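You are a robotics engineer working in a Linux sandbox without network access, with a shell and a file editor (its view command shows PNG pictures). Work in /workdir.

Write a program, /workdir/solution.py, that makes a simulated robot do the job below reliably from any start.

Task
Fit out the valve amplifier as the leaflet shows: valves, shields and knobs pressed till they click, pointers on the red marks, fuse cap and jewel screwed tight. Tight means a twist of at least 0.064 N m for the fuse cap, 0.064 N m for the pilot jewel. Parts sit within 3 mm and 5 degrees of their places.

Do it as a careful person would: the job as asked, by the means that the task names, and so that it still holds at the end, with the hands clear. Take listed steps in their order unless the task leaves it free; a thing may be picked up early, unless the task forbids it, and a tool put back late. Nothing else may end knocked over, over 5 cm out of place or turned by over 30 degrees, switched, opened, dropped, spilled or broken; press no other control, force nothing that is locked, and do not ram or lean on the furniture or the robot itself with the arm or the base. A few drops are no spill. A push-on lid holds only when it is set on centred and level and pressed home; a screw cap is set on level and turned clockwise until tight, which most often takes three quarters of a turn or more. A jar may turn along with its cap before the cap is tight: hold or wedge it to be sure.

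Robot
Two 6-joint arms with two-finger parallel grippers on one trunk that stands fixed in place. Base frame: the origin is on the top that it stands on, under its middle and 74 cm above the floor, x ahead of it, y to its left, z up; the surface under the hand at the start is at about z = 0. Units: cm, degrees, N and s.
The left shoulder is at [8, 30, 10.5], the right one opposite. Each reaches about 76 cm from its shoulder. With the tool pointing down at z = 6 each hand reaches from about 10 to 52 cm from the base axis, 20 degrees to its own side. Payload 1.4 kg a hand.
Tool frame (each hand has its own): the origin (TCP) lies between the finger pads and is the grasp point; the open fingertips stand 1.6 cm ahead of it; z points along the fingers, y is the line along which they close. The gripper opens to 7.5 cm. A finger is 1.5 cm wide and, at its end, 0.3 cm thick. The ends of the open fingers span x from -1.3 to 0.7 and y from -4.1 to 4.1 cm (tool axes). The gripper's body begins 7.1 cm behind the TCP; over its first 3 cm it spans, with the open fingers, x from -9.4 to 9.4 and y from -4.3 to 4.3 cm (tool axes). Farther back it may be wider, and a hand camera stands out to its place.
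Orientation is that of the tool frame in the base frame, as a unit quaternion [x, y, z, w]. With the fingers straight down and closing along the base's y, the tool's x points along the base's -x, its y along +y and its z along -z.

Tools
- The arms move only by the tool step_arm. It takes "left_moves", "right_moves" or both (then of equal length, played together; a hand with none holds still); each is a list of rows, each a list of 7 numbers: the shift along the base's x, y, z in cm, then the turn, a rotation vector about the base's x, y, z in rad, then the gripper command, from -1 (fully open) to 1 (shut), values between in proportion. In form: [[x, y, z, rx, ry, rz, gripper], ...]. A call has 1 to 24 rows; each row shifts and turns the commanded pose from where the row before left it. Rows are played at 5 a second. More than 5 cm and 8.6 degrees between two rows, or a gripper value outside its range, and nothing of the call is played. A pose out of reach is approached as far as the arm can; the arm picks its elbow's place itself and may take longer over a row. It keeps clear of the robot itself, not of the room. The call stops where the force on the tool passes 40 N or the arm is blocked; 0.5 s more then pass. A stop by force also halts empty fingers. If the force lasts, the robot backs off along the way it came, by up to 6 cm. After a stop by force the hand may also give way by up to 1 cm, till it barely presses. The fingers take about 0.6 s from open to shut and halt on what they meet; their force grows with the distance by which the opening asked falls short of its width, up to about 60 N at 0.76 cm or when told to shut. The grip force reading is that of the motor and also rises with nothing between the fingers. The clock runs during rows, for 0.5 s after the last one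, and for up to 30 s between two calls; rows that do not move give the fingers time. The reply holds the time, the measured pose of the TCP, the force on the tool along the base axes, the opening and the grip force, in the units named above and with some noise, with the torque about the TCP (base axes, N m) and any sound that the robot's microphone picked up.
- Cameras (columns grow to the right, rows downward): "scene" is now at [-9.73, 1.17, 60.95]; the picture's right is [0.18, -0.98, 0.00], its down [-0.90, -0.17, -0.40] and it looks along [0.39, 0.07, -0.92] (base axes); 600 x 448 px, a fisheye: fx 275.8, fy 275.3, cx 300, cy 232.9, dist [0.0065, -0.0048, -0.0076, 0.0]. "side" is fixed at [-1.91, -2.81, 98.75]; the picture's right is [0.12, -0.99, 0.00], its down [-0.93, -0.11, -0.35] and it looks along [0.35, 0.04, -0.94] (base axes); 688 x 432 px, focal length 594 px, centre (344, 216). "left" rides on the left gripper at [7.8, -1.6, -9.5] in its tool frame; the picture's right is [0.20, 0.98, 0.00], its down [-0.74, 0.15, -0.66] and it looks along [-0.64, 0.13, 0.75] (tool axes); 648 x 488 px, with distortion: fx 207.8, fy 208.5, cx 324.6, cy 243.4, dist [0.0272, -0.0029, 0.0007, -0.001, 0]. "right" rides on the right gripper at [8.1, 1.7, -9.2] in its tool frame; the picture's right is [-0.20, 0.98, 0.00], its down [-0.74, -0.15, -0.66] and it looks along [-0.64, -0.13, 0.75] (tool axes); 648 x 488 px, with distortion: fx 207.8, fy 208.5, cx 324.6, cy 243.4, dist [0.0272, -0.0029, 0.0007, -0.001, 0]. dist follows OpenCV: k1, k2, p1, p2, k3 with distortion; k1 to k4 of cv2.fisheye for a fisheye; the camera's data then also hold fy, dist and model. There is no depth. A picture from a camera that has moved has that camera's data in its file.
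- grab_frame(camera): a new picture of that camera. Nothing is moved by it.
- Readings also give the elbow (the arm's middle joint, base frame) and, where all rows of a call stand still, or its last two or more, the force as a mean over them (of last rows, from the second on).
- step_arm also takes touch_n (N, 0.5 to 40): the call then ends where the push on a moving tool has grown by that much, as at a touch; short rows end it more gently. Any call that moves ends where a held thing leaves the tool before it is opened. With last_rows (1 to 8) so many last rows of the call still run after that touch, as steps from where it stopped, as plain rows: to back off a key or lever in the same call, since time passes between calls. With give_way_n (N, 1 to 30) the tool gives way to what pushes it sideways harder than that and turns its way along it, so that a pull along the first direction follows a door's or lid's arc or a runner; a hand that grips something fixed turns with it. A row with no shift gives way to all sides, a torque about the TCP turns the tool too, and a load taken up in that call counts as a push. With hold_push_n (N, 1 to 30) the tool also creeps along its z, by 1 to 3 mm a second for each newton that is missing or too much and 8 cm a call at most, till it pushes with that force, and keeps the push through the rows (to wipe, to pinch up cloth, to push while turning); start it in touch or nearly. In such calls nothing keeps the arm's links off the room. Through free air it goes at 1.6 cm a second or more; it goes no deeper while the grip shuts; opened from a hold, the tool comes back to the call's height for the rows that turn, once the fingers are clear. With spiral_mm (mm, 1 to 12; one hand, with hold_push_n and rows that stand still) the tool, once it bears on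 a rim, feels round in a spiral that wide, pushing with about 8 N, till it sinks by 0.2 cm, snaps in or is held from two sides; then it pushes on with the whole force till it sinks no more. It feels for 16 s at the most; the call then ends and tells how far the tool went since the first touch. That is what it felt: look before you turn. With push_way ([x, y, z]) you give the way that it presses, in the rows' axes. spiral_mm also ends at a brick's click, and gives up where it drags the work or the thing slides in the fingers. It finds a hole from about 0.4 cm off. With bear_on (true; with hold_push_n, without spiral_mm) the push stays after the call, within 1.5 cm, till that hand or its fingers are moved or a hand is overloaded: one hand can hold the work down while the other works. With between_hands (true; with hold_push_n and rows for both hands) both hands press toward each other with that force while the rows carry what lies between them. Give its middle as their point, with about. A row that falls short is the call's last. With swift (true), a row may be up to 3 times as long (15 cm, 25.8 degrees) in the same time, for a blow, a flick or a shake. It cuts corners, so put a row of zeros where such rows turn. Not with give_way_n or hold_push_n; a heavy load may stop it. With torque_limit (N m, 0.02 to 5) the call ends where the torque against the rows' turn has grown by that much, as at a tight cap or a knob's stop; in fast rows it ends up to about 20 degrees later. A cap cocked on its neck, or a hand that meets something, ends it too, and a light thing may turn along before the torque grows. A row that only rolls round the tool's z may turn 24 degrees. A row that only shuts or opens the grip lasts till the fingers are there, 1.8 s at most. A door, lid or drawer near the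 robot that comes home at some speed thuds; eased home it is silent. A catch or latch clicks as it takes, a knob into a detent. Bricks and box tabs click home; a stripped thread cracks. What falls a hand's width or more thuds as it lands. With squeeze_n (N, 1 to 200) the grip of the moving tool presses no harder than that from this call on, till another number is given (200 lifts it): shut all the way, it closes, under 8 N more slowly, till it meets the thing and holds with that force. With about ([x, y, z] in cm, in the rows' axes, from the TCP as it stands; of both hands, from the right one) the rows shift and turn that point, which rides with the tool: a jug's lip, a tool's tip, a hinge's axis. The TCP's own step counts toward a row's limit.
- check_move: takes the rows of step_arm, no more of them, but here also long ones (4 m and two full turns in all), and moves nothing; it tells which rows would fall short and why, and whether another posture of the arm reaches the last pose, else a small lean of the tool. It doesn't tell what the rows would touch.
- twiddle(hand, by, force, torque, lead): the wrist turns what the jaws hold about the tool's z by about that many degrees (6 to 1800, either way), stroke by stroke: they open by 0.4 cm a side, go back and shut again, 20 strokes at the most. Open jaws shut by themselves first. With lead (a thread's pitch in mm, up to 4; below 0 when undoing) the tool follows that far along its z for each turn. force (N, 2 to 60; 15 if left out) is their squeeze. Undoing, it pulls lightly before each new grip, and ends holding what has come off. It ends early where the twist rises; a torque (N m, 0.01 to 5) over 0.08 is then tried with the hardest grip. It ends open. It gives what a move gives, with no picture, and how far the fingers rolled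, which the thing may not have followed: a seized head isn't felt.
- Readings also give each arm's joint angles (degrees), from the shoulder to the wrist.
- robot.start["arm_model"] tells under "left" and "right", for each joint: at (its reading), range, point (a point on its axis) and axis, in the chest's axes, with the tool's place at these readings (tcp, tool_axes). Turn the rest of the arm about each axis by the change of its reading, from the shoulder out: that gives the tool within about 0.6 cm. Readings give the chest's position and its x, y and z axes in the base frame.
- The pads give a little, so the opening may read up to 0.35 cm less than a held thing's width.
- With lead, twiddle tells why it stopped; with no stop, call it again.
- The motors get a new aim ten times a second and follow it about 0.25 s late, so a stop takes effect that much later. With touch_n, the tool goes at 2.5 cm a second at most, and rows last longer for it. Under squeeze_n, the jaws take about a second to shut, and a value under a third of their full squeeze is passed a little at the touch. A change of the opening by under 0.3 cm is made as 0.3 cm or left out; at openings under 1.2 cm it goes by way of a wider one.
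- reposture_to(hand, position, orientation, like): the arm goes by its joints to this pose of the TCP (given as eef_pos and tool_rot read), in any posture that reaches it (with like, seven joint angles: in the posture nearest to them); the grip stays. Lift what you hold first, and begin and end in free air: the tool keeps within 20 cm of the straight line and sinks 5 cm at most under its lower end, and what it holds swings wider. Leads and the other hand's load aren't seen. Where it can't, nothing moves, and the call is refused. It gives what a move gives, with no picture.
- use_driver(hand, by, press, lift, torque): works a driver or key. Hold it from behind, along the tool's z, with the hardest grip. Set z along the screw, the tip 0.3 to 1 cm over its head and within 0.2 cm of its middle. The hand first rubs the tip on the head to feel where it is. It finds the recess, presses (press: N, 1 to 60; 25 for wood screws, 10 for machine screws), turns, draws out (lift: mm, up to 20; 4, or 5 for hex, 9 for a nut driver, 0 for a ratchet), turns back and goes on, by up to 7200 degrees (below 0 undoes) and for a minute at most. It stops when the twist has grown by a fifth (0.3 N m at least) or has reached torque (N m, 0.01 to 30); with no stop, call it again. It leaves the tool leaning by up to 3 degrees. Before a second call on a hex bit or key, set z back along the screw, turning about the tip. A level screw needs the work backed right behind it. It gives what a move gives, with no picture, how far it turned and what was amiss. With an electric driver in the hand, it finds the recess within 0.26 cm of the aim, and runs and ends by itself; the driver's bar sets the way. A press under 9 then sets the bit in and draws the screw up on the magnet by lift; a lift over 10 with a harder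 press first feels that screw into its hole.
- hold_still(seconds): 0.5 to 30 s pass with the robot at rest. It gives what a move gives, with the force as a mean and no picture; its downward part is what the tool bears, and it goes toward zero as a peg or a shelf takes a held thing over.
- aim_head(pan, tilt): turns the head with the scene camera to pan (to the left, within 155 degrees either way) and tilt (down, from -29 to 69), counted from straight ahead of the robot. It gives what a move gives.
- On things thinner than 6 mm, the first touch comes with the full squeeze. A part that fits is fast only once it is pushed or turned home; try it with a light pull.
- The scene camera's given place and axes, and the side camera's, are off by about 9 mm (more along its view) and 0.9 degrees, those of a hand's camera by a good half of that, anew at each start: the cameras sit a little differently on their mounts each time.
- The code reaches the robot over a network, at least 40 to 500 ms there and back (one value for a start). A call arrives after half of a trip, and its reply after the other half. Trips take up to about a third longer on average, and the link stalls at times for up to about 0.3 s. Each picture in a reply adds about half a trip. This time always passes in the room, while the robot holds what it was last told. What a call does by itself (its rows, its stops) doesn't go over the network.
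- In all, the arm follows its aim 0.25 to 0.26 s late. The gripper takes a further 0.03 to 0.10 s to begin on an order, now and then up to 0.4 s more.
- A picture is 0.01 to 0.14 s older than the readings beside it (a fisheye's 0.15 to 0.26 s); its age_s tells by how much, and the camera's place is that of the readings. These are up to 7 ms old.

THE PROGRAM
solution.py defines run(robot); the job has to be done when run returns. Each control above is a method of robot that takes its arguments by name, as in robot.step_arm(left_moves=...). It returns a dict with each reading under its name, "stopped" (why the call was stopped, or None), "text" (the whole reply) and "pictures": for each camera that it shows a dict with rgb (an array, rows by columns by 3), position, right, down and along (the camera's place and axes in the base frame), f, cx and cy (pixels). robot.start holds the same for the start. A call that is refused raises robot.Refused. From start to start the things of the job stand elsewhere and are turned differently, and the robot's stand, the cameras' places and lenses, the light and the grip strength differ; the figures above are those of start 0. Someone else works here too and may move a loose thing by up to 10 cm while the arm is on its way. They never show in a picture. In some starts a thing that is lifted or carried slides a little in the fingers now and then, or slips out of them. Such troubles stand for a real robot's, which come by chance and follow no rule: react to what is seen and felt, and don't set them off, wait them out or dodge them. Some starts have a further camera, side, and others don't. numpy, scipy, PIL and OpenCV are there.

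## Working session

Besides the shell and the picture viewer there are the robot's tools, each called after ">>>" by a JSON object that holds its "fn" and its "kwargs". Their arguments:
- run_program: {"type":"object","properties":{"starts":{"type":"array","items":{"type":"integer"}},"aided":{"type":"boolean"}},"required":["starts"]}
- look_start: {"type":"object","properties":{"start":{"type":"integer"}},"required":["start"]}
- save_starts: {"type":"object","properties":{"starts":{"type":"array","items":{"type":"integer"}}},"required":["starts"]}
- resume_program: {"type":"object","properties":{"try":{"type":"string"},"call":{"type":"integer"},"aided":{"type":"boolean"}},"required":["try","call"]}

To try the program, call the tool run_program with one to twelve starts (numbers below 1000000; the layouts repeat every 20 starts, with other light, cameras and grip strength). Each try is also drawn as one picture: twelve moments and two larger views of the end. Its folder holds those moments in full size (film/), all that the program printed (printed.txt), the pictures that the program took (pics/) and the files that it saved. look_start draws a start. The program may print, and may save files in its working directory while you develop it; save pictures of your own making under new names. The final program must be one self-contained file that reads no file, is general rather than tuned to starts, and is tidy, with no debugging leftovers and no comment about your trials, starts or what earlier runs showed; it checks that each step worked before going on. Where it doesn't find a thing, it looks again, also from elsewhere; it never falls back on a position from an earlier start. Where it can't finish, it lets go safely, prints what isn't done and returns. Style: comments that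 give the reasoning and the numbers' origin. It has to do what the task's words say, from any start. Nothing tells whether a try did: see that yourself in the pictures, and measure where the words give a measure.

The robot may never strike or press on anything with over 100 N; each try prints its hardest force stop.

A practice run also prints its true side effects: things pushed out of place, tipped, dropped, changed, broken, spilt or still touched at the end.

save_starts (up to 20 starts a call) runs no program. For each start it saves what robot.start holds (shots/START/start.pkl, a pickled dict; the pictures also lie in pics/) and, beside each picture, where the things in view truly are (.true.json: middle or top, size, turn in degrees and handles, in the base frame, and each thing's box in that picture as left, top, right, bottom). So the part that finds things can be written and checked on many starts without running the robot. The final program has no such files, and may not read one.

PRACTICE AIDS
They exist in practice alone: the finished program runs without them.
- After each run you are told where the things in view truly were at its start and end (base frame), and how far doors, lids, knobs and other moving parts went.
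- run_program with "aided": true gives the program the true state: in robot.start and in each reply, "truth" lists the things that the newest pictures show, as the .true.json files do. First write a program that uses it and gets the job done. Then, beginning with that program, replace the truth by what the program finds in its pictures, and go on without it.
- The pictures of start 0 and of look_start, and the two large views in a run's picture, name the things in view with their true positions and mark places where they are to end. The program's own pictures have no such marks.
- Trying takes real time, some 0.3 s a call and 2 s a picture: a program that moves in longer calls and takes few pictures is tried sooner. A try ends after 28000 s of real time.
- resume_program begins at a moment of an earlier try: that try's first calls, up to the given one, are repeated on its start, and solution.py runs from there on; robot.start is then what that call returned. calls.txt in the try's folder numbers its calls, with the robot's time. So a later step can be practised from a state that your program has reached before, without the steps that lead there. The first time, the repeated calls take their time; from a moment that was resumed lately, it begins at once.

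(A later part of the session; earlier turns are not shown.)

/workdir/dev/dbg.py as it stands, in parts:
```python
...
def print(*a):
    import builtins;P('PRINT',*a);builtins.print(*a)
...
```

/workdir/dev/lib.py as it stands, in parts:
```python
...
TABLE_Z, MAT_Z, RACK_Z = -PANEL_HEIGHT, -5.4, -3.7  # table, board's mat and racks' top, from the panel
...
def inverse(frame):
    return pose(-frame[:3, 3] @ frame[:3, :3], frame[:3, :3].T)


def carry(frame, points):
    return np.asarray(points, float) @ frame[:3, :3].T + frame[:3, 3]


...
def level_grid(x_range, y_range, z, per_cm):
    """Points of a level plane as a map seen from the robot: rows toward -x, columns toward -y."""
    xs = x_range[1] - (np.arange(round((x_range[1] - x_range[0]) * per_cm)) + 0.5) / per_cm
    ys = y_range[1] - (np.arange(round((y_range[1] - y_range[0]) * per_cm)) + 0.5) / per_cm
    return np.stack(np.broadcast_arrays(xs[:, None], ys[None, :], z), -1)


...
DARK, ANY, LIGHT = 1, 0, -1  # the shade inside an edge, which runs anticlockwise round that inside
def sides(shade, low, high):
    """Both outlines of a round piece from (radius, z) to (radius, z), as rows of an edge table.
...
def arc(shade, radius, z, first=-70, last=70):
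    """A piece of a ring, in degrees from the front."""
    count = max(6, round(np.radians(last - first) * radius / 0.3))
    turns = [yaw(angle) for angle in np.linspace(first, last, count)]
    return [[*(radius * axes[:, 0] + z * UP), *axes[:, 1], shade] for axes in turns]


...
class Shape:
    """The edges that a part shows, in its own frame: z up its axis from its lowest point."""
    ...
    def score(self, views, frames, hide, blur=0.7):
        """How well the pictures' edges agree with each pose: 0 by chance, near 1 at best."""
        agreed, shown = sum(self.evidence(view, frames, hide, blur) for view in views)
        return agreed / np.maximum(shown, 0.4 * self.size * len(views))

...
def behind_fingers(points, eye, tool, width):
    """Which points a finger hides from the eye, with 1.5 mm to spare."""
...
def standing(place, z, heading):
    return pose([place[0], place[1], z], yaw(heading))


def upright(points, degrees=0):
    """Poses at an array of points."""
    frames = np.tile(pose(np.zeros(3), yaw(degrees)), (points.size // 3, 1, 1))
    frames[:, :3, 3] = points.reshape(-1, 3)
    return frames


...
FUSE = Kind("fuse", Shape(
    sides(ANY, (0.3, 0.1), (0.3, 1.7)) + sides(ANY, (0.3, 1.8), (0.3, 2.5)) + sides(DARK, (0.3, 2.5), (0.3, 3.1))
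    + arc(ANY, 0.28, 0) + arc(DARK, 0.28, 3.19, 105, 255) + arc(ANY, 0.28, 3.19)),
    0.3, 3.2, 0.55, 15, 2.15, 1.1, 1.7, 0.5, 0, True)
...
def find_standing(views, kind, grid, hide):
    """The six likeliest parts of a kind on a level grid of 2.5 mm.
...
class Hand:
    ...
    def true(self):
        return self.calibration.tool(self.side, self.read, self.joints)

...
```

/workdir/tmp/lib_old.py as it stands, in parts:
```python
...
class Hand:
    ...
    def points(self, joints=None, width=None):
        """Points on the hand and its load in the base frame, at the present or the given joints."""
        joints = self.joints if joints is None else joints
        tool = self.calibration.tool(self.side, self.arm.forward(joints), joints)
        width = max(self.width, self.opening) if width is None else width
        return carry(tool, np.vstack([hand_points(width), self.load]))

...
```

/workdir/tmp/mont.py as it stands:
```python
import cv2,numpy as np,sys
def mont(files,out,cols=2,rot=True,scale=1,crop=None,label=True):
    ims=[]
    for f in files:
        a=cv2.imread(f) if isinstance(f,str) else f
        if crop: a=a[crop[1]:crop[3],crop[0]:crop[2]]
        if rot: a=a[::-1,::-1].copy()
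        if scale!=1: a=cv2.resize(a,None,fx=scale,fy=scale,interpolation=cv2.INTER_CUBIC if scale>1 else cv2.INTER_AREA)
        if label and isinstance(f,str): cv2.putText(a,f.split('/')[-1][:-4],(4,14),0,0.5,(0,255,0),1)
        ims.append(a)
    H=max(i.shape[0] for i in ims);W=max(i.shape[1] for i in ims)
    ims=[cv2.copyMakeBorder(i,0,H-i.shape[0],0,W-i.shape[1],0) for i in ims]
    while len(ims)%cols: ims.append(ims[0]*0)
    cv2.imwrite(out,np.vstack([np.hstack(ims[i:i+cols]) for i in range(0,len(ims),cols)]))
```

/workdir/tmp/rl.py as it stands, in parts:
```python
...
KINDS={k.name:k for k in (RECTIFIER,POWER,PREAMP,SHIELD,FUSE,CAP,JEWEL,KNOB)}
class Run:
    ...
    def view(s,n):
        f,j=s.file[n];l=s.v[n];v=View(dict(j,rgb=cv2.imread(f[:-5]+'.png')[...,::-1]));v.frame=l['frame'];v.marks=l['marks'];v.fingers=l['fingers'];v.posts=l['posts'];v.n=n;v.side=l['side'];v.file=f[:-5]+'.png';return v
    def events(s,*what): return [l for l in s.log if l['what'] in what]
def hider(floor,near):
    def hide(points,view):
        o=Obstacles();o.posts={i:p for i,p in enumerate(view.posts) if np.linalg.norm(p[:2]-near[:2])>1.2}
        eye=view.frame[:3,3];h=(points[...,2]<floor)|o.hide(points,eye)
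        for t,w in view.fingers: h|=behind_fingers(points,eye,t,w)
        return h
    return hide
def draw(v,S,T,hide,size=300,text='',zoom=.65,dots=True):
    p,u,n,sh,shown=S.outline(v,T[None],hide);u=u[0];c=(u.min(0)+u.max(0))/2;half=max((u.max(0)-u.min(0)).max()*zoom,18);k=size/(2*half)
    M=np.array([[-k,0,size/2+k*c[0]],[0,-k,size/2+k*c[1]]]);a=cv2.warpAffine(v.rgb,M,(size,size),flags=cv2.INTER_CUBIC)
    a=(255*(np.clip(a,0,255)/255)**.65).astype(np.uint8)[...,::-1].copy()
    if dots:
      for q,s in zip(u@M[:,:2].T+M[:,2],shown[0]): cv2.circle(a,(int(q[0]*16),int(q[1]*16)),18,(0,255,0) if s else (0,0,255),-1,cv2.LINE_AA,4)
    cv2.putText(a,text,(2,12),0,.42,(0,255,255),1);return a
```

```bash
cd /workdir/tmp && cat > q11.py <<'E'
from rl import *
import collections
S=collections.defaultdict(list)
for d in sorted(glob.glob('/workdir/runs/%s_start*'%sys.argv[1])):
    if not os.path.exists(d+'/log.pkl'): continue
    log=pickle.load(open(d+'/log.pkl','rb'));prev=None;last=None
    for e in log:
        if e['what']=='grasped': last=None
        if e['what']=='measure' and e['truth']:
            h=[h for h in e['hands'] if h[2] is not None][0];y=h[1][:3,1];R=np.array([[y[1],-y[0],0],[y[0],y[1],0],[0,0,1]])
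            inhand=carry(inverse(h[1]),e['truth'][0])
            if last is None:
                err=R@(e['truth'][0]-e['expected'][:3,3]);S[e['kind']].append(np.r_[err,e['truth'][2]])
                if np.abs(err).max()>.45 or e['truth'][2]>3: print(d[-7:],e['kind'],e['views'],err,e['truth'][2])
            elif np.linalg.norm(inhand-last)>.3: print('  later',d[-7:],e['kind'],e['views'],inhand-last,e['truth'][2])
            last=inhand
for k,a in S.items(): print(k,len(a),np.median(a,0),np.std(a,0))
E
python3 q11.py 013; grep -n "truth\|slid\|slip" ../runs/010_start3/out.txt | head -5; awk '/== preamp/{f=1} /== valve shield/{f=0} f' ../runs/010_start3/out.txt | grep -E "==|plan|grasped|measure" | cut -c1-200 | head -30
```

```text
  later start12 power valve [131, 132] [-0.29  0.11  0.1 ] 2
  later start17 preamp valve [251, 252] [-0.29 -0.01  0.24] 7
rectifier valve 12 [ 0.03 -0.01 -0.04  1.  ] [0.06 0.05 0.05 0.8 ]
power valve 26 [ 0.01 -0.05 -0.05  1.  ] [0.08 0.06 0.07 0.47]
preamp valve 36 [ 0.01  0.04 -0.27  1.  ] [0.15 0.05 0.11 0.72]
valve shield 36 [0.01 0.02 0.03 1.  ] [0.1  0.05 0.07 0.74]
fuse 12 [ 0.17  0.   -0.1   1.  ] [0.07 0.03 0.06 0.87]
fuse cap 12 [ 0.04 -0.   -0.06  0.5 ] [0.1  0.03 0.09 0.75]
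pilot jewel 12 [ 0.02  0.01 -0.04  1.5 ] [0.08 0.04 0.06 0.75]
pointer knob 36 [ 0.02 -0.03  0.03  1.  ] [0.09 0.05 0.07 0.68]
195:  709 stroke 0 sq 15 mz [0.05 0.04 0.07 0.08] F [-3.5  0.9 -0.6] w 2.01 left 0.5 None truth (array([-2.2 , 12.2 ,  1.13]), np.float64(-80.0), 0)
196:  721 stroke 1 sq 15 mz [0.09 0.1  0.09 0.07] F [-1.6 -0.2 -0.6] w 2.01 left 0.7 None truth (array([-2.2 , 12.2 ,  1.13]), np.float64(-139.0), 0)
197:  732 stroke 2 sq 15 mz [ 0.08 -0.02  0.06  0.05] F [-1.   0.9 -0.2] w 2.01 left 0.7 None truth (array([-2.2 , 12.2 ,  1.03]), np.float64(162.0), 0)
198:  745 stroke 3 sq 15 mz [0.11 0.11 0.13 0.11] F [-2.9 -0.2  1.2] w 2.01 left 0.6 None truth (array([-2.2 , 12.2 ,  1.03]), np.float64(103.0), 0)
199:  757 stroke 4 sq 15 mz [0.11 0.1  0.04 0.11] F [-3.5  1.9  0.2] w 2.01 left 0.7 None truth (array([-2.2 , 12.2 ,  1.03]), np.float64(42.0), 0)
  245 == preamp valve (-0.4, 5.8) call 148
  245  plan right 40 [  9.   -23.5   -5.37]
  258    grasped 156 marks [0] score [0.17] at [  8.93 -23.59  -5.34] moved [-0.01 -0.    0.02] tilt 0.0 yaw 3.2 | err [-0.07  0.01  0.03] tilt 1 yaw 0.0
  277    measure 163 marks [16, 31] score [0.53 0.45] at [-0.66  5.52  0.83] moved [ 0.3   0.15 -1.39] tilt 4.8 yaw 26.1 | err [0.24 0.02 0.  ] tilt 6 yaw 23.0
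  285    measure 168 marks [18, 33] score [0.52 0.54] at [-0.45  5.77  0.84] moved [-0.04 -0.02  0.  ] tilt 1.1 yaw 25.9 | err [-0.05 -0.03  0.01] tilt 0 yaw 22.0
  287    measure 171 marks [18, 35] score [0.44 0.52] at [-0.47  5.76  0.7 ] moved [-0.02 -0.01  0.01] tilt 0.7 yaw 25.9 | err [-0.07 -0.04 -0.03] tilt 1 yaw 22.0
  299 == preamp valve (-0.4, 0.0) call 180
  299  plan right 40 [  9.   -28.5   -5.37]
  317    grasped 189 marks [0] score [0.] at [  8.71 -28.31  -5.32] moved [ 0.01 -0.   -0.  ] tilt 0.1 yaw 5.3 | err [-0.29  0.19  0.05] tilt 1 yaw 0.0
  329    measure 195 marks [12, 38] score [0.49 0.5 ] at [-1.07 -0.17  1.55] moved [ 0.09 -0.02 -0.35] tilt 1.4 yaw 21.7 | err [-0.07 -0.07  0.02] tilt 1 yaw 16.0
  337    measure 200 marks [11, 37] score [0.39 0.46] at [-0.41  0.04  1.15] moved [-0.01 -0.   -0.  ] tilt 0.3 yaw 21.0 | err [-0.01 -0.06  0.02] tilt 0 yaw 15.0
  339    measure 203 marks [10, 38] score [0.34 0.53] at [-0.44 -0.05  0.7 ] moved [-0.04 -0.    0.01] tilt 0.2 yaw 20.9 | err [-0.04 -0.05  0.07] tilt 0 yaw 15.0
  350 == preamp valve (-0.4, -5.8) call 211
  350  plan right 40 [  9.   -33.5   -5.37]
  366    grasped 219 marks [0] score [0.13] at [  8.86 -33.31  -5.42] moved [-0.02  0.04 -0.01] tilt 0.1 yaw -2.8 | err [-0.14  0.29 -0.05] tilt 1 yaw 0.0
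  378    measure 225 marks [11, 37] score [0.63 0.36] at [-0.81 -6.1   1.7 ] moved [ 0.04 -0.02 -0.17] tilt 2.5 yaw 14.9 | err [-0.01 -0.    0.07] tilt 1 yaw 18.0
  384    measure 229 marks [11, 36] score [0.48 0.34] at [-0.18 -5.89  1.  ] moved [ 0.04  0.04 -0.07] tilt 0.9 yaw 14.9 | err [-0.08  0.01 -0.03] tilt 4 yaw 18.0
  389    measure 233 marks [11, 37] score [0.67 0.38] at [-0.45 -5.78  1.02] moved [ 0.03  0.03 -0.01] tilt 0.1 yaw 15.7 | err [-0.05  0.02 -0.01] tilt 4 yaw 19.0
  391    measure 236 marks [11, 37] score [0.56 0.38] at [-0.28 -5.74  0.7 ] moved [0.08 0.03 0.01] tilt 1.8 yaw 15.6 | err [ 0.02  0.06 -0.03] tilt 2 yaw 19.0
```

```bash
cd /workdir/tmp && python3 - <<'E'
import json
j=json.load(open('/workdir/shots/0/pics/000_scene.true.json')) if __import__('os').path.exists('/workdir/shots/0/pics/000_scene.true.json') else None
import glob
f=glob.glob('/workdir/shots/0/**/*.true.json',recursive=True);print(f[:3])
for g in f:
  j=json.load(open(g));j=j if isinstance(j,list) else j.get('things',j)
  for t in j:
    if 'board' in t['name'] or 'chassis' in t['name'] or 'leaf' in t['name']: print(g[-22:],t)
E
cat > q12.py <<'E'
from rl import *
r=Run('013_start9');ims=[]
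for n in (38,79,87):
    v=r.view(n);T=standing((2,31),-5.42,0);ims+=[draw(v,FUSE.shape,T,hider(RACK_Z,T[:3,3]),zoom=2,size=400,text=str(n)),draw(v,FUSE.shape,T,hider(RACK_Z,T[:3,3]),zoom=2,size=400,dots=False)]
mont(ims,'/workdir/tmp/a.png',cols=4,rot=False)
E
python3 q12.py
```

```text
['/workdir/shots/0/pics/000_side.true.json', '/workdir/shots/0/pics/000_scene.true.json', '/workdir/shots/0/pics/000_right.true.json']
ics/000_side.true.json {'name': 'amplifier chassis', 'centre': [33.3, 2.1, 6.4], 'size': [32.0, 17.0, 10.6], 'yaw': -91.0, 'tilt': 0, 'foot_top_z': [1.1, 11.7], 'box': [237, 144, 442, 273]}
cs/000_scene.true.json {'name': 'amplifier chassis', 'centre': [33.3, 2.1, 6.4], 'size': [32.0, 17.0, 10.6], 'yaw': -91.0, 'tilt': 0, 'foot_top_z': [1.1, 11.7], 'box': [256, 121, 393, 208]}
cs/000_right.true.json {'name': 'amplifier chassis', 'centre': [33.3, 2.1, 6.4], 'size': [32.0, 17.0, 10.6], 'yaw': -91.0, 'tilt': 0, 'foot_top_z': [1.1, 11.7], 'box': [489, -7, 656, 182]}
ics/000_left.true.json {'name': 'amplifier chassis', 'centre': [33.3, 2.1, 6.4], 'size': [32.0, 17.0, 10.6], 'yaw': -91.0, 'tilt': 0, 'foot_top_z': [1.1, 11.7], 'box': [-10, -9, 202, 228]}
```

View /workdir/tmp/a.png

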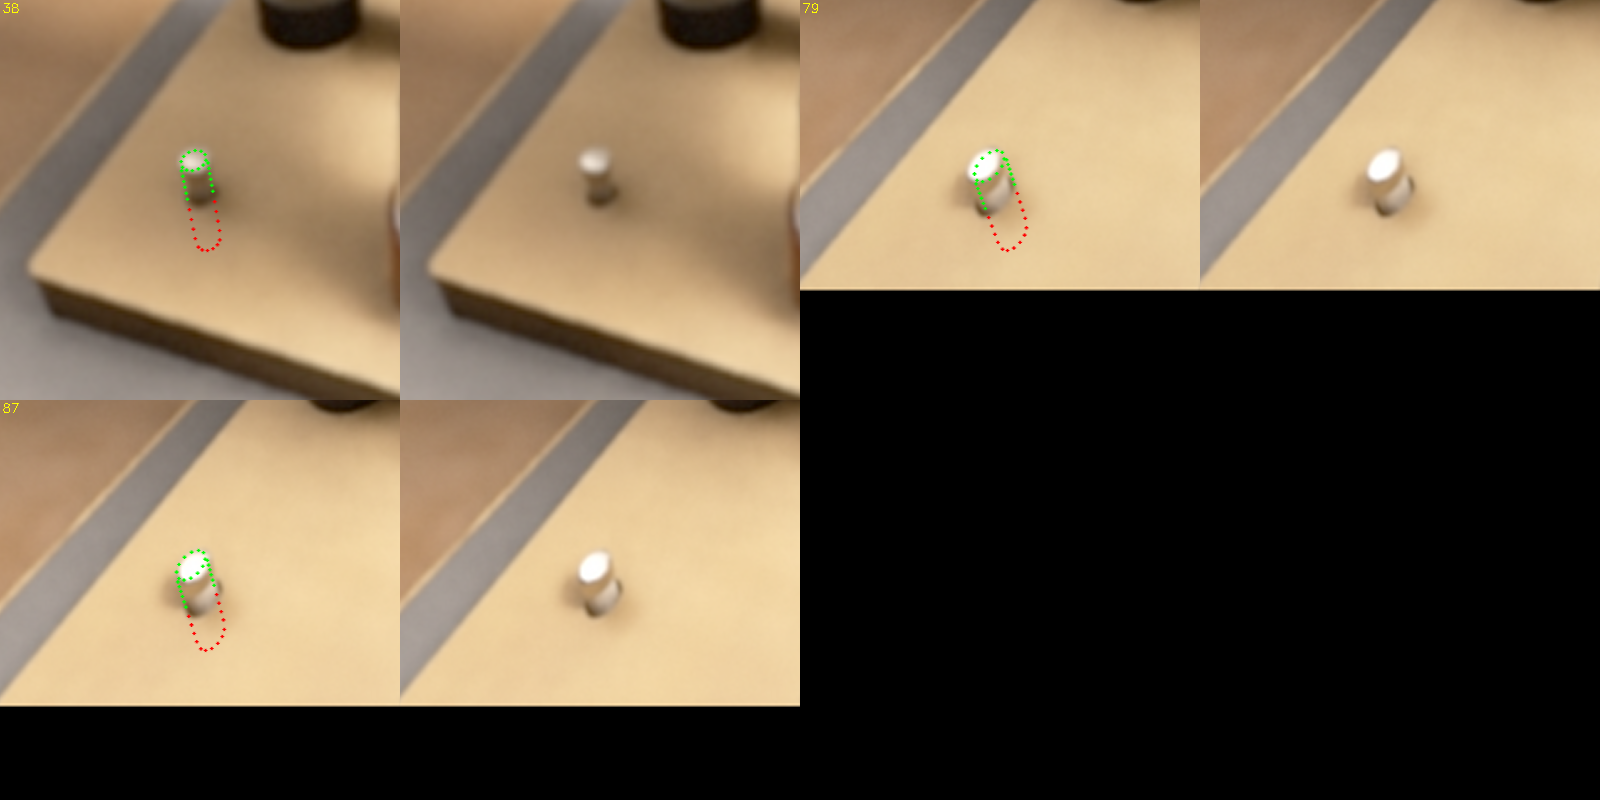

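View /workdir/runs/013_start10/film.png

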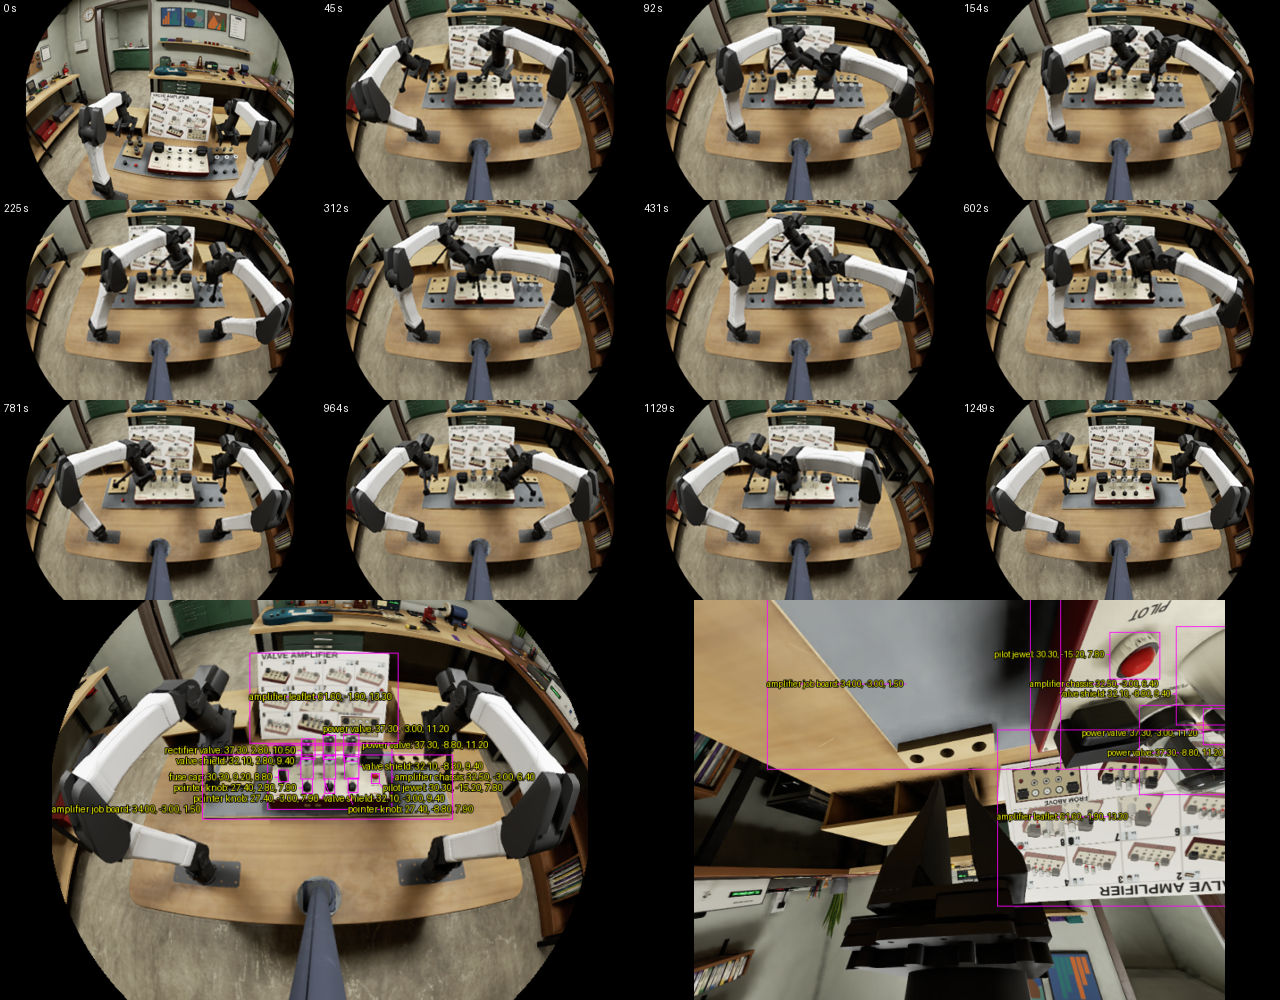

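```bash
cd /workdir/tmp && cat > q13.py <<'E'
from rl import *
import collections
T=collections.defaultdict(list);F=collections.defaultdict(list);SS=collections.defaultdict(list)
for d in sorted(glob.glob('/workdir/runs/%s_start*'%sys.argv[1])):
    if not os.path.exists(d+'/log.pkl'): continue
    log=pickle.load(open(d+'/log.pkl','rb'))
    for e in log:
        if e['what']=='survey':
            tr=e['truth']
            for name,f,s,kept in e['finds']:
                c=[t for t in tr if t[0]==name and np.linalg.norm(t[1][:2]-f[:2,3])<1]
                on=[t[0] for t in tr if np.linalg.norm(t[1][:2]-f[:2,3])<2.2]
                if c:
                    T[name].append(s)
                    if not kept: print('not kept',d[-7:],e['views'],name,f[:2,3],s)
                else:
                    F[name,bool(on)].append(s)
                    if kept: print('false kept',d[-7:],e['views'],name,f[:2,3],s,on)
        if e['what'] in('sight','check'): SS[e['kind'],e['what']].append(e['score'])
for k in KINDS: print('%-16s'%k,'true',np.percentile(T[k],[0,10,50]),'false free',np.sort(F[k,False])[-3:],'on others',np.sort(F[k,True])[-3:],'sight',np.percentile(SS[k,'sight'],[0,10,50]),'check',np.percentile(SS[k,'check'],[0,10,50]))
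E
python3 q13.py 013; grep -h "grasped False" -B3 ../runs/013_start{0,2,3,4,5,7,8,10,12,14,17}/out.txt | cut -c1-200
```

```text
not kept _start0 [16, 18, 20] rectifier valve [ 1.22 24.61] 0.35450183104076216
not kept start10 [32, 34, 36] preamp valve [  8.31 -33.55] 0.4406121517525785
not kept start14 [16, 18, 20] rectifier valve [ 1.25 24.31] 0.3241087810344437
not kept start14 [16, 18, 20] power valve [ 8.06 30.71] 0.3222214551415784
not kept start17 [16, 18, 20] rectifier valve [ 1.25 24.26] 0.31588568588955357
not kept start17 [16, 18, 20] power valve [ 7.72 24.33] 0.2869792315791528
not kept _start2 [16, 18, 20] rectifier valve [ 1.26 24.25] 0.3502185995961626
not kept _start2 [16, 18, 20] power valve [ 7.69 30.67] 0.333624310389497
not kept _start3 [16, 18, 20] rectifier valve [ 1.26 24.37] 0.3628944101224129
not kept _start3 [16, 18, 20] power valve [ 9.45 24.68] 0.25818301397027177
not kept _start4 [16, 18, 20] rectifier valve [ 1.31 24.42] 0.3457944472448349
not kept _start4 [16, 18, 20] fuse cap [-6.13 29.21] 0.2671100371225695
not kept _start5 [16, 18, 20] rectifier valve [ 1.26 24.42] 0.3909006415417651
not kept _start5 [16, 18, 20] power valve [ 7.71 24.2 ] 0.2933095964228277
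not kept _start7 [32, 34, 36] valve shield [  2.08 -34.6 ] 0.35272231496887285
not kept _start8 [16, 18, 20] rectifier valve [ 1.26 24.44] 0.3338083561219797
not kept _start8 [16, 18, 20] fuse cap [-6.15 29.23] 0.26742579007925255
not kept _start8 [16, 18, 20] power valve [ 7.67 24.24] 0.2821814897929581
not kept _start9 [16, 18, 20] rectifier valve [ 1.26 24.67] 0.3600869213257028
not kept _start9 [16, 18, 20] power valve [ 9.48 24.35] 0.314297134050477
false kept _start9 [16, 18, 20] pointer knob [-7.47 17.35] 0.44149556354641034 []
not kept _start9 [32, 34, 36] preamp valve [  9.78 -23.93] 0.38152795082734353
not kept _start9 [40, 42, 44] rectifier valve [ 1.26 24.71] 0.3451006541954464
not kept _start9 [89, 91, 93] power valve [ 9.44 24.51] 0.3020648347133126
not kept _start9 [97, 99, 101] fuse cap [-5.94 29.56] 0.27554654398785455
not kept _start9 [105, 107, 109] power valve [ 9.44 24.5 ] 0.30207104767553977
not kept _start9 [132, 134, 136] fuse cap [-6.15 29.23] 0.22780220347065908
not kept _start9 [132, 134, 136] power valve [ 7.56 24.2 ] 0.31198672547914
not kept _start9 [148, 150, 152] fuse cap [-6.17 29.23] 0.23078085673117038
not kept _start9 [148, 150, 152] power valve [ 9.44 24.55] 0.2864962161536595
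not kept _start9 [167, 169, 171] power valve [ 7.56 24.23] 0.3237847862111632
not kept _start9 [183, 185, 187] power valve [ 7.56 24.18] 0.31460588956370394
not kept _start9 [191, 193, 195] power valve [ 7.71 24.25] 0.3670553036860129
rectifier valve  true [0.32 0.34 0.64] false free [0.32 0.34 0.34] on others [0.43 0.45 0.45] sight [0.6  0.68 0.77] check [0.57 0.57 0.64]
power valve      true [0.26 0.31 0.62] false free [0.36 0.36 0.37] on others [0.48 0.48 0.5 ] sight [0.56 0.59 0.69] check [0.55 0.6  0.67]
preamp valve     true [0.38 0.62 0.68] false free [0.36 0.36 0.36] on others [0.35 0.36 0.37] sight [0.43 0.52 0.6 ] check [0.39 0.53 0.57]
valve shield     true [0.35 0.6  0.65] false free [0.4  0.42 0.45] on others [0.42 0.42 0.43] sight [0.52 0.64 0.73] check [0.53 0.58 0.66]
fuse             true [0.45 0.48 0.52] false free [0.4  0.41 0.41] on others [0.54 0.56 0.57] sight [0.37 0.43 0.67] check [0.38 0.4  0.48]
fuse cap         true [0.23 0.27 0.77] false free [0.42 0.42 0.42] on others [0.51 0.52 0.56] sight [0.7  0.75 0.85] check [0.4  0.4  0.52]
pilot jewel      true [0.62 0.63 0.63] false free [0.59 0.59 0.6 ] on others [0.47 0.53 0.54] sight [0.57 0.6  0.74] check [0.61 0.63 0.66]
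pointer knob     true [0.62 0.66 0.73] false free [0.44 0.45 0.47] on others [0.44 0.44 0.45] sight [0.29 0.65 0.71] check [0.41 0.64 0.71]
  439    sight 265 marks [0] score 0.71 at [  1.51 -21.53  -5.61] moved [ 0.2   0.1  -0.21] tilt 0.0 yaw -0.0 | err [ 0.02 -0.03 -0.16] tilt 0 yaw 0.2
  439   has left 265 valve shield [  1.32 -27.73  -5.4 ] [ -2.18 -27.51  -5.44]
  450 survey 271 [0, 6, 0] pointer knob [ -5.8 -33.6] 0.75; shield [  1.5 -33.9] 0.71; shield [  1.4 -21.6] 0.67; pointer knob [ -5.8 -21.3] 0.63; pointer knob [ -5.7 -27.5] 0.62; shield [ -2.1 -27.5]
  450  grasped False 271 7.48
--
 1066  grasp right 25 32 [ -5.76 -21.27  -5.4 ]
 1069    sight 584 marks [6] score 0.3 at [ -6.89 -19.79  -5.44] moved [-1.13  1.48 -0.04] tilt 0.0 yaw 41.9 | err [-7.02 -0.79 -0.02] tilt 0 yaw 32.0
 1082 survey 590 [0, 7, 10] pointer knob [ -5.7 -33.6] 0.78; pointer knob [ -5.7 -27.4] 0.68; pointer knob [  0.  -19.1] 0.67
 1082  grasped False 590 7.5
--
  464    sight 271 marks [0] score 0.78 at [  1.48 -21.55  -5.48] moved [-0.04 -0.03 -0.08] tilt 0.0 yaw -0.0 | err [-0.02 -0.05 -0.04] tilt 0 yaw 0.0
  464   has left 271 valve shield [  1.52 -27.69  -5.4 ] [ -1.8  -29.4   -5.44]
  475 survey 277 [0, 4, 0] pointer knob [ -5.8 -33.8] 0.75; shield [ -1.8 -29.4] 0.70; shield [  1.4 -21.6] 0.70; pointer knob [ -5.7 -21.2] 0.68; pointer knob [ -5.7 -27.5] 0.67; shield [  1.4 -33.9]
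  475  grasped False 277 7.47
--
 1119  grasp right 30 32 [ -5.55 -21.19  -5.4 ]
 1123    sight 620 marks [4] score 0.29 at [ -6.89 -19.9   -5.39] moved [-1.34  1.29  0.01] tilt 0.0 yaw 51.4 | err [-1.2   7.52  0.03] tilt 0 yaw -50.4
 1136 survey 626 [0, 9, 11] pointer knob [ -5.6 -33.6] 0.78; pointer knob [  0.3 -24.5] 0.73; pointer knob [ -5.6 -27.4] 0.70; ~pointer knob [ 11.2 -33.7] 0.47
 1136  grasped False 626 7.49
--
  533    sight 275 marks [0] score 0.55 at [  9.14 -33.77  -5.32] moved [0.18 0.04 0.08] tilt 0.0 yaw 0.0 | err [ 0.12 -0.27  0.05] tilt 0 yaw 0.0
  533   has left 275 valve shield [  1.52 -34.18  -5.4 ] [  3.21 -31.3   -5.44]
  547 survey 281 [0, 0, 0] pointer knob [ -5.6 -34. ] 0.75; pointer knob [ -5.6 -21.6] 0.67; shield [  1.5 -21.9] 0.67; pointer knob [ -5.6 -27.7] 0.66; shield [  1.6 -28.1] 0.63; preamp [  9.2 -33.9]
  547  grasped False 281 7.48
```

```bash
cd /workdir/tmp && cat > q14.py <<'E'
from rl import *
ims=[]
for d in sorted(glob.glob('/workdir/runs/013_start*')):
    r=Run(d)
    e=[e for e in r.events('survey')][0]
    T=standing((2,31),-5.42,0);hd=hider(RACK_Z,T[:3,3])
    for n in e['views']:
        v=r.view(n);ims.append(draw(v,FUSE.shape,T,hd,zoom=.8,size=150,text=d[-2:]+' %d'%n,dots=False))
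    for s in [s for s in r.events('sight') if s['kind']=='fuse'][:2]:
        v=r.view(s['views'][0]);ims.append(draw(v,FUSE.shape,s['found'],hd,zoom=.8,size=150,text='%.2f'%s['score'],dots=False))
    for e in r.events('survey')[:2]:
        print(d[-7:],[(n[:6],f[:2,3].round(1).tolist(),round(s,2)) for n,f,s,k in e['finds'] if n in('pilot jewel',) and s>.45 or n=='fuse' and k])
mont(ims,'/workdir/tmp/a.png',cols=10,rot=False)
E
python3 q14.py
```

```text
_start0 [('pilot ', [-5.6, 23.6], np.float64(0.69)), ('fuse', [2.0, 31.0], np.float64(0.54))]
_start0 []
start10 [('pilot ', [-5.6, 23.5], np.float64(0.63)), ('fuse', [1.9, 31.0], np.float64(0.49))]
start10 []
start12 [('pilot ', [-5.5, 23.6], np.float64(0.63)), ('fuse', [2.0, 31.0], np.float64(0.51))]
start12 []
start14 [('pilot ', [-5.6, 23.5], np.float64(0.65)), ('pilot ', [2.8, 24.7], np.float64(0.47)), ('fuse', [1.9, 30.8], np.float64(0.52))]
start14 []
start17 [('pilot ', [-5.5, 23.6], np.float64(0.66)), ('fuse', [2.0, 30.9], np.float64(0.48))]
start17 []
_start2 [('pilot ', [-5.6, 23.6], np.float64(0.62)), ('fuse', [1.9, 31.0], np.float64(0.45))]
_start2 []
_start3 [('pilot ', [-5.5, 23.6], np.float64(0.65)), ('fuse', [1.9, 30.9], np.float64(0.49))]
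_start3 []
_start4 [('pilot ', [-5.5, 23.5], np.float64(0.64)), ('fuse', [2.0, 31.0], np.float64(0.56))]
_start4 []
_start5 [('pilot ', [-5.6, 23.5], np.float64(0.67)), ('fuse', [2.0, 31.0], np.float64(0.56))]
_start5 []
_start7 [('pilot ', [-5.7, 23.9], np.float64(0.63)), ('fuse', [1.9, 31.0], np.float64(0.54))]
_start7 []
_start8 [('pilot ', [-5.5, 23.5], np.float64(0.63)), ('fuse', [2.0, 31.0], np.float64(0.53))]
_start8 []
_start9 [('pilot ', [-5.6, 23.5], np.float64(0.63)), ('pilot ', [2.4, 25.4], np.float64(0.54)), ('fuse', [1.9, 30.9], np.float64(0.52))]
_start9 []
```

View /workdir/tmp/a.png

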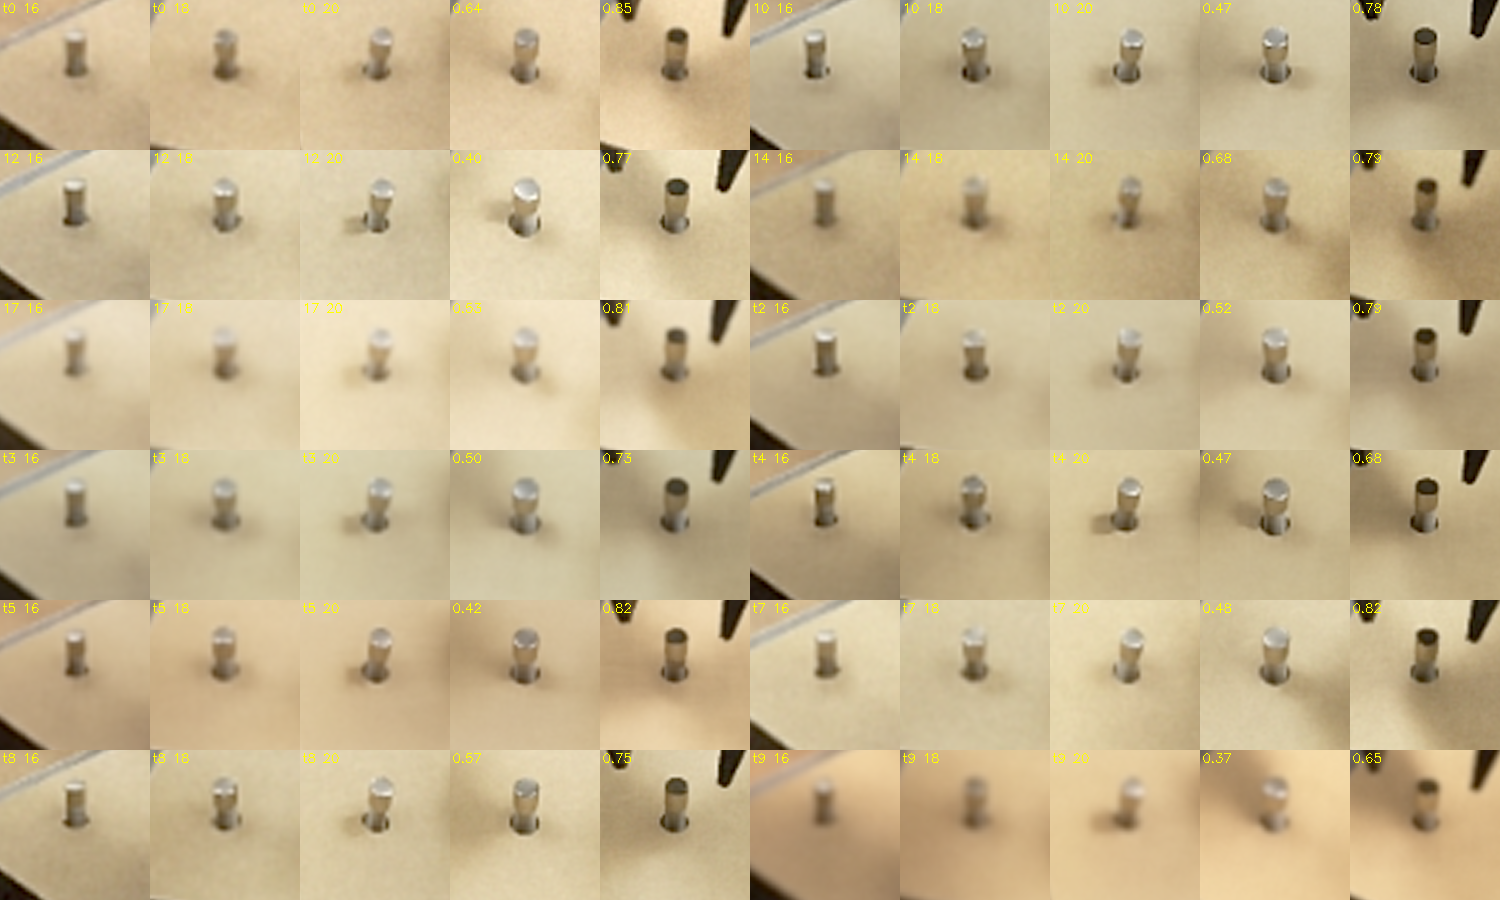

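```bash
cd /workdir/tmp && cat > q15.py <<'E'
from rl import *
V={'old':FUSE.shape}
def fs(top,cap,low,ring,r=.42):
    return Shape(sides(ANY,(.3,.1),(.3,1.7))+sides(low,(.3,1.8),(.3,2.5))+sides(cap,(.3,2.5),(.3,3.1))+arc(ANY,.28,0)+arc(top,.28,3.19,105,255)+arc(ANY,.28,3.19)+(arc(DARK,r,1.72,-110,110) if ring else []))
V['any']=fs(ANY,DARK,ANY,0);V['any+ring']=fs(ANY,DARK,ANY,1);V['any+ring+low']=fs(ANY,DARK,DARK,1);V['any+ring.37']=fs(ANY,DARK,DARK,1,.37);V['dark+ring+low']=fs(DARK,DARK,DARK,1)
res={k:[] for k in V}
for d in sorted(glob.glob('/workdir/runs/013_start*')):
    r=Run(d);e=r.events('survey')[0];views=[r.view(n) for n in e['views']]
    others=[t[1][:2] for t in e['truth'] if t[0]!='fuse']
    grid=level_grid((-11,14),(17,39),FUSE.ground,4)
    def hide(points,view):
        h=points[...,2]<RACK_Z
        for t,w in view.fingers: h|=behind_fingers(points,view.frame[:3,3],t,w)
        return h
    ss=[s for s in r.events('sight') if s['kind']=='fuse'][:2]
    for k,S in V.items():
        FUSE.shape=S;ps=find_standing(views,FUSE,grid,hide)
        tr=[(i,p.score) for i,p in enumerate(ps) if np.linalg.norm(p.frame[:2,3]-[2,31])<.6] or [(9,0)]
        fa=[p.score for p in ps if np.linalg.norm(p.frame[:2,3]-[2,31])>1.5 and min(np.linalg.norm(np.array(others)-p.frame[:2,3],axis=1))>2.2] or [0]
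        sc=[]
        for s in ss:
            x,y,z=s['truth'][0];fr=upright(level_grid((x-.6,x+.6),(y-.6,y+.6),z,20));sc.append(S.score([r.view(s['views'][0])],fr,hide).max())
        res[k].append([*tr[0],max(fa),*sc])
for k,a in res.items():
    a=np.array(a);print('%-14s'%k,'rank',a[:,0],'true',np.percentile(a[:,1],[0,50]),'false',np.percentile(a[:,2],[50,100]),'sight1',np.percentile(a[:,3],[0,50]),'sight2',np.percentile(a[:,4],[0,50]))
E
time python3 q15.py; cat ms2.py 2>/dev/null | head -60; ls
```

```text
old            rank [0. 0. 0. 0. 0. 0. 0. 0. 0. 0. 0. 0.] true [0.45 0.52] false [0.32 0.41] sight1 [0.36 0.52] sight2 [0.7  0.79]
any            rank [0. 0. 0. 0. 0. 1. 0. 0. 0. 0. 0. 0.] true [0.48 0.53] false [0.34 0.44] sight1 [0.39 0.52] sight2 [0.7  0.79]
any+ring       rank [0. 0. 0. 0. 0. 0. 0. 0. 0. 0. 0. 0.] true [0.54 0.56] false [0.29 0.36] sight1 [0.45 0.56] sight2 [0.71 0.8 ]
any+ring+low   rank [0. 0. 0. 0. 0. 0. 0. 0. 0. 0. 0. 0.] true [0.54 0.56] false [0.27 0.35] sight1 [0.45 0.55] sight2 [0.71 0.79]
any+ring.37    rank [0. 0. 0. 0. 0. 0. 0. 0. 0. 0. 0. 0.] true [0.53 0.56] false [0.27 0.36] sight1 [0.46 0.53] sight2 [0.69 0.79]
dark+ring+low  rank [0. 0. 0. 0. 0. 0. 0. 0. 0. 0. 0. 0.] true [0.51 0.56] false [0.25 0.35] sight1 [0.43 0.55] sight2 [0.71 0.79]
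import pickle,glob,numpy as np
np.set_printoptions(precision=2,suppress=True,linewidth=220)
R=[]
for f in glob.glob('/workdir/tmp/ms_*.pkl'): SL,r=pickle.load(open(f,'rb'));R+=r
def pooled(r): e=r['ev'].sum(0);return e[0]/np.maximum(e[1],.8*r['size'])
def meanv(r): e=r['ev'];return (e[:,0]/np.maximum(e[:,1],12)).mean(0)
for name,sc in(('pooled',pooled),('mean',meanv)):
  for pf,pz,pt,acc in((.05,.05,.003,0),(.1,.05,.01,0),(.1,.05,.02,0),(.1,.05,.01,.5),(.1,.05,.005,.5)):
    pen=pf*np.abs(SL[:,0])+pz*np.abs(SL[:,1])+pt*np.abs(np.degrees(SL[:,2]));bad=[]
    for r in R:
        s=sc(r) if r['i']==1 else (1-acc)*sc(r)+acc*s;j=(s-pen).argmax()
        if r['err'][j]>.25 or abs(r['dt'][j])>4.5: bad.append('%s:%s:%d%s e%.2f dt%.0f'%(r['d'][9:],r['kind'].split()[-1],r['n'],'L'*int(r['low']),r['err'][j],r['dt'][j]))
    print(name,pf,pz,pt,acc,len(bad),'of',len(R),bad[:9])
for k in dict.fromkeys(r['kind'] for r in R):
    for low in(0,1):
        s=[pooled(r)[r['err']<.2].max() for r in R if r['kind']==k and r['low']==low and (r['err']<.2).any()];f=[pooled(r)[r['err']>.8].max() for r in R if r['kind']==k and r['low']==low]
        if s: print(k,'low'*low,'true',np.percentile(s,[0,10,50]),'false',np.percentile(f,[50,100]),end=' | ')
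    print()
a.png
an.py
an2.py
arcs.py
b.png
ba.pkl
ba.py
c2.py
c3.py
ch.py
circ.py
ds.py
e_cap.png
e_fuse.png
e_jewel.png
e_knob.png
e_preamp.png
e_shield.png
f.py
f1.py
fr.py
h.py
id.py
kin.py
lib_old.py
m.py
mk.py
mont.py
ms.py
ms2.py
ms3.py
ms_010_start0.pkl
ms_010_start3.pkl
o.py
pc.pkl
pc2.pkl
plan.py
print.txt
q1.py
q10.py
q11.py
q12.py
q13.py
q14.py
q15.py
q2.py
q3.py
q4.py
q5.py
q6.py
q7.py
q8.py
q9.py
rl.py
sc.py
sc2.py
side0.png
side1.png
state6.pkl
sv.py
sv2.py
t1.py
t2.py
t3.py
t4.py
tune.py
v.py
v2.py
v3.py
v4.py
v5.py
v6.py
v7.py
vis.py
real	0m43.430s
user	0m42.725s
sys	0m0.813s
```

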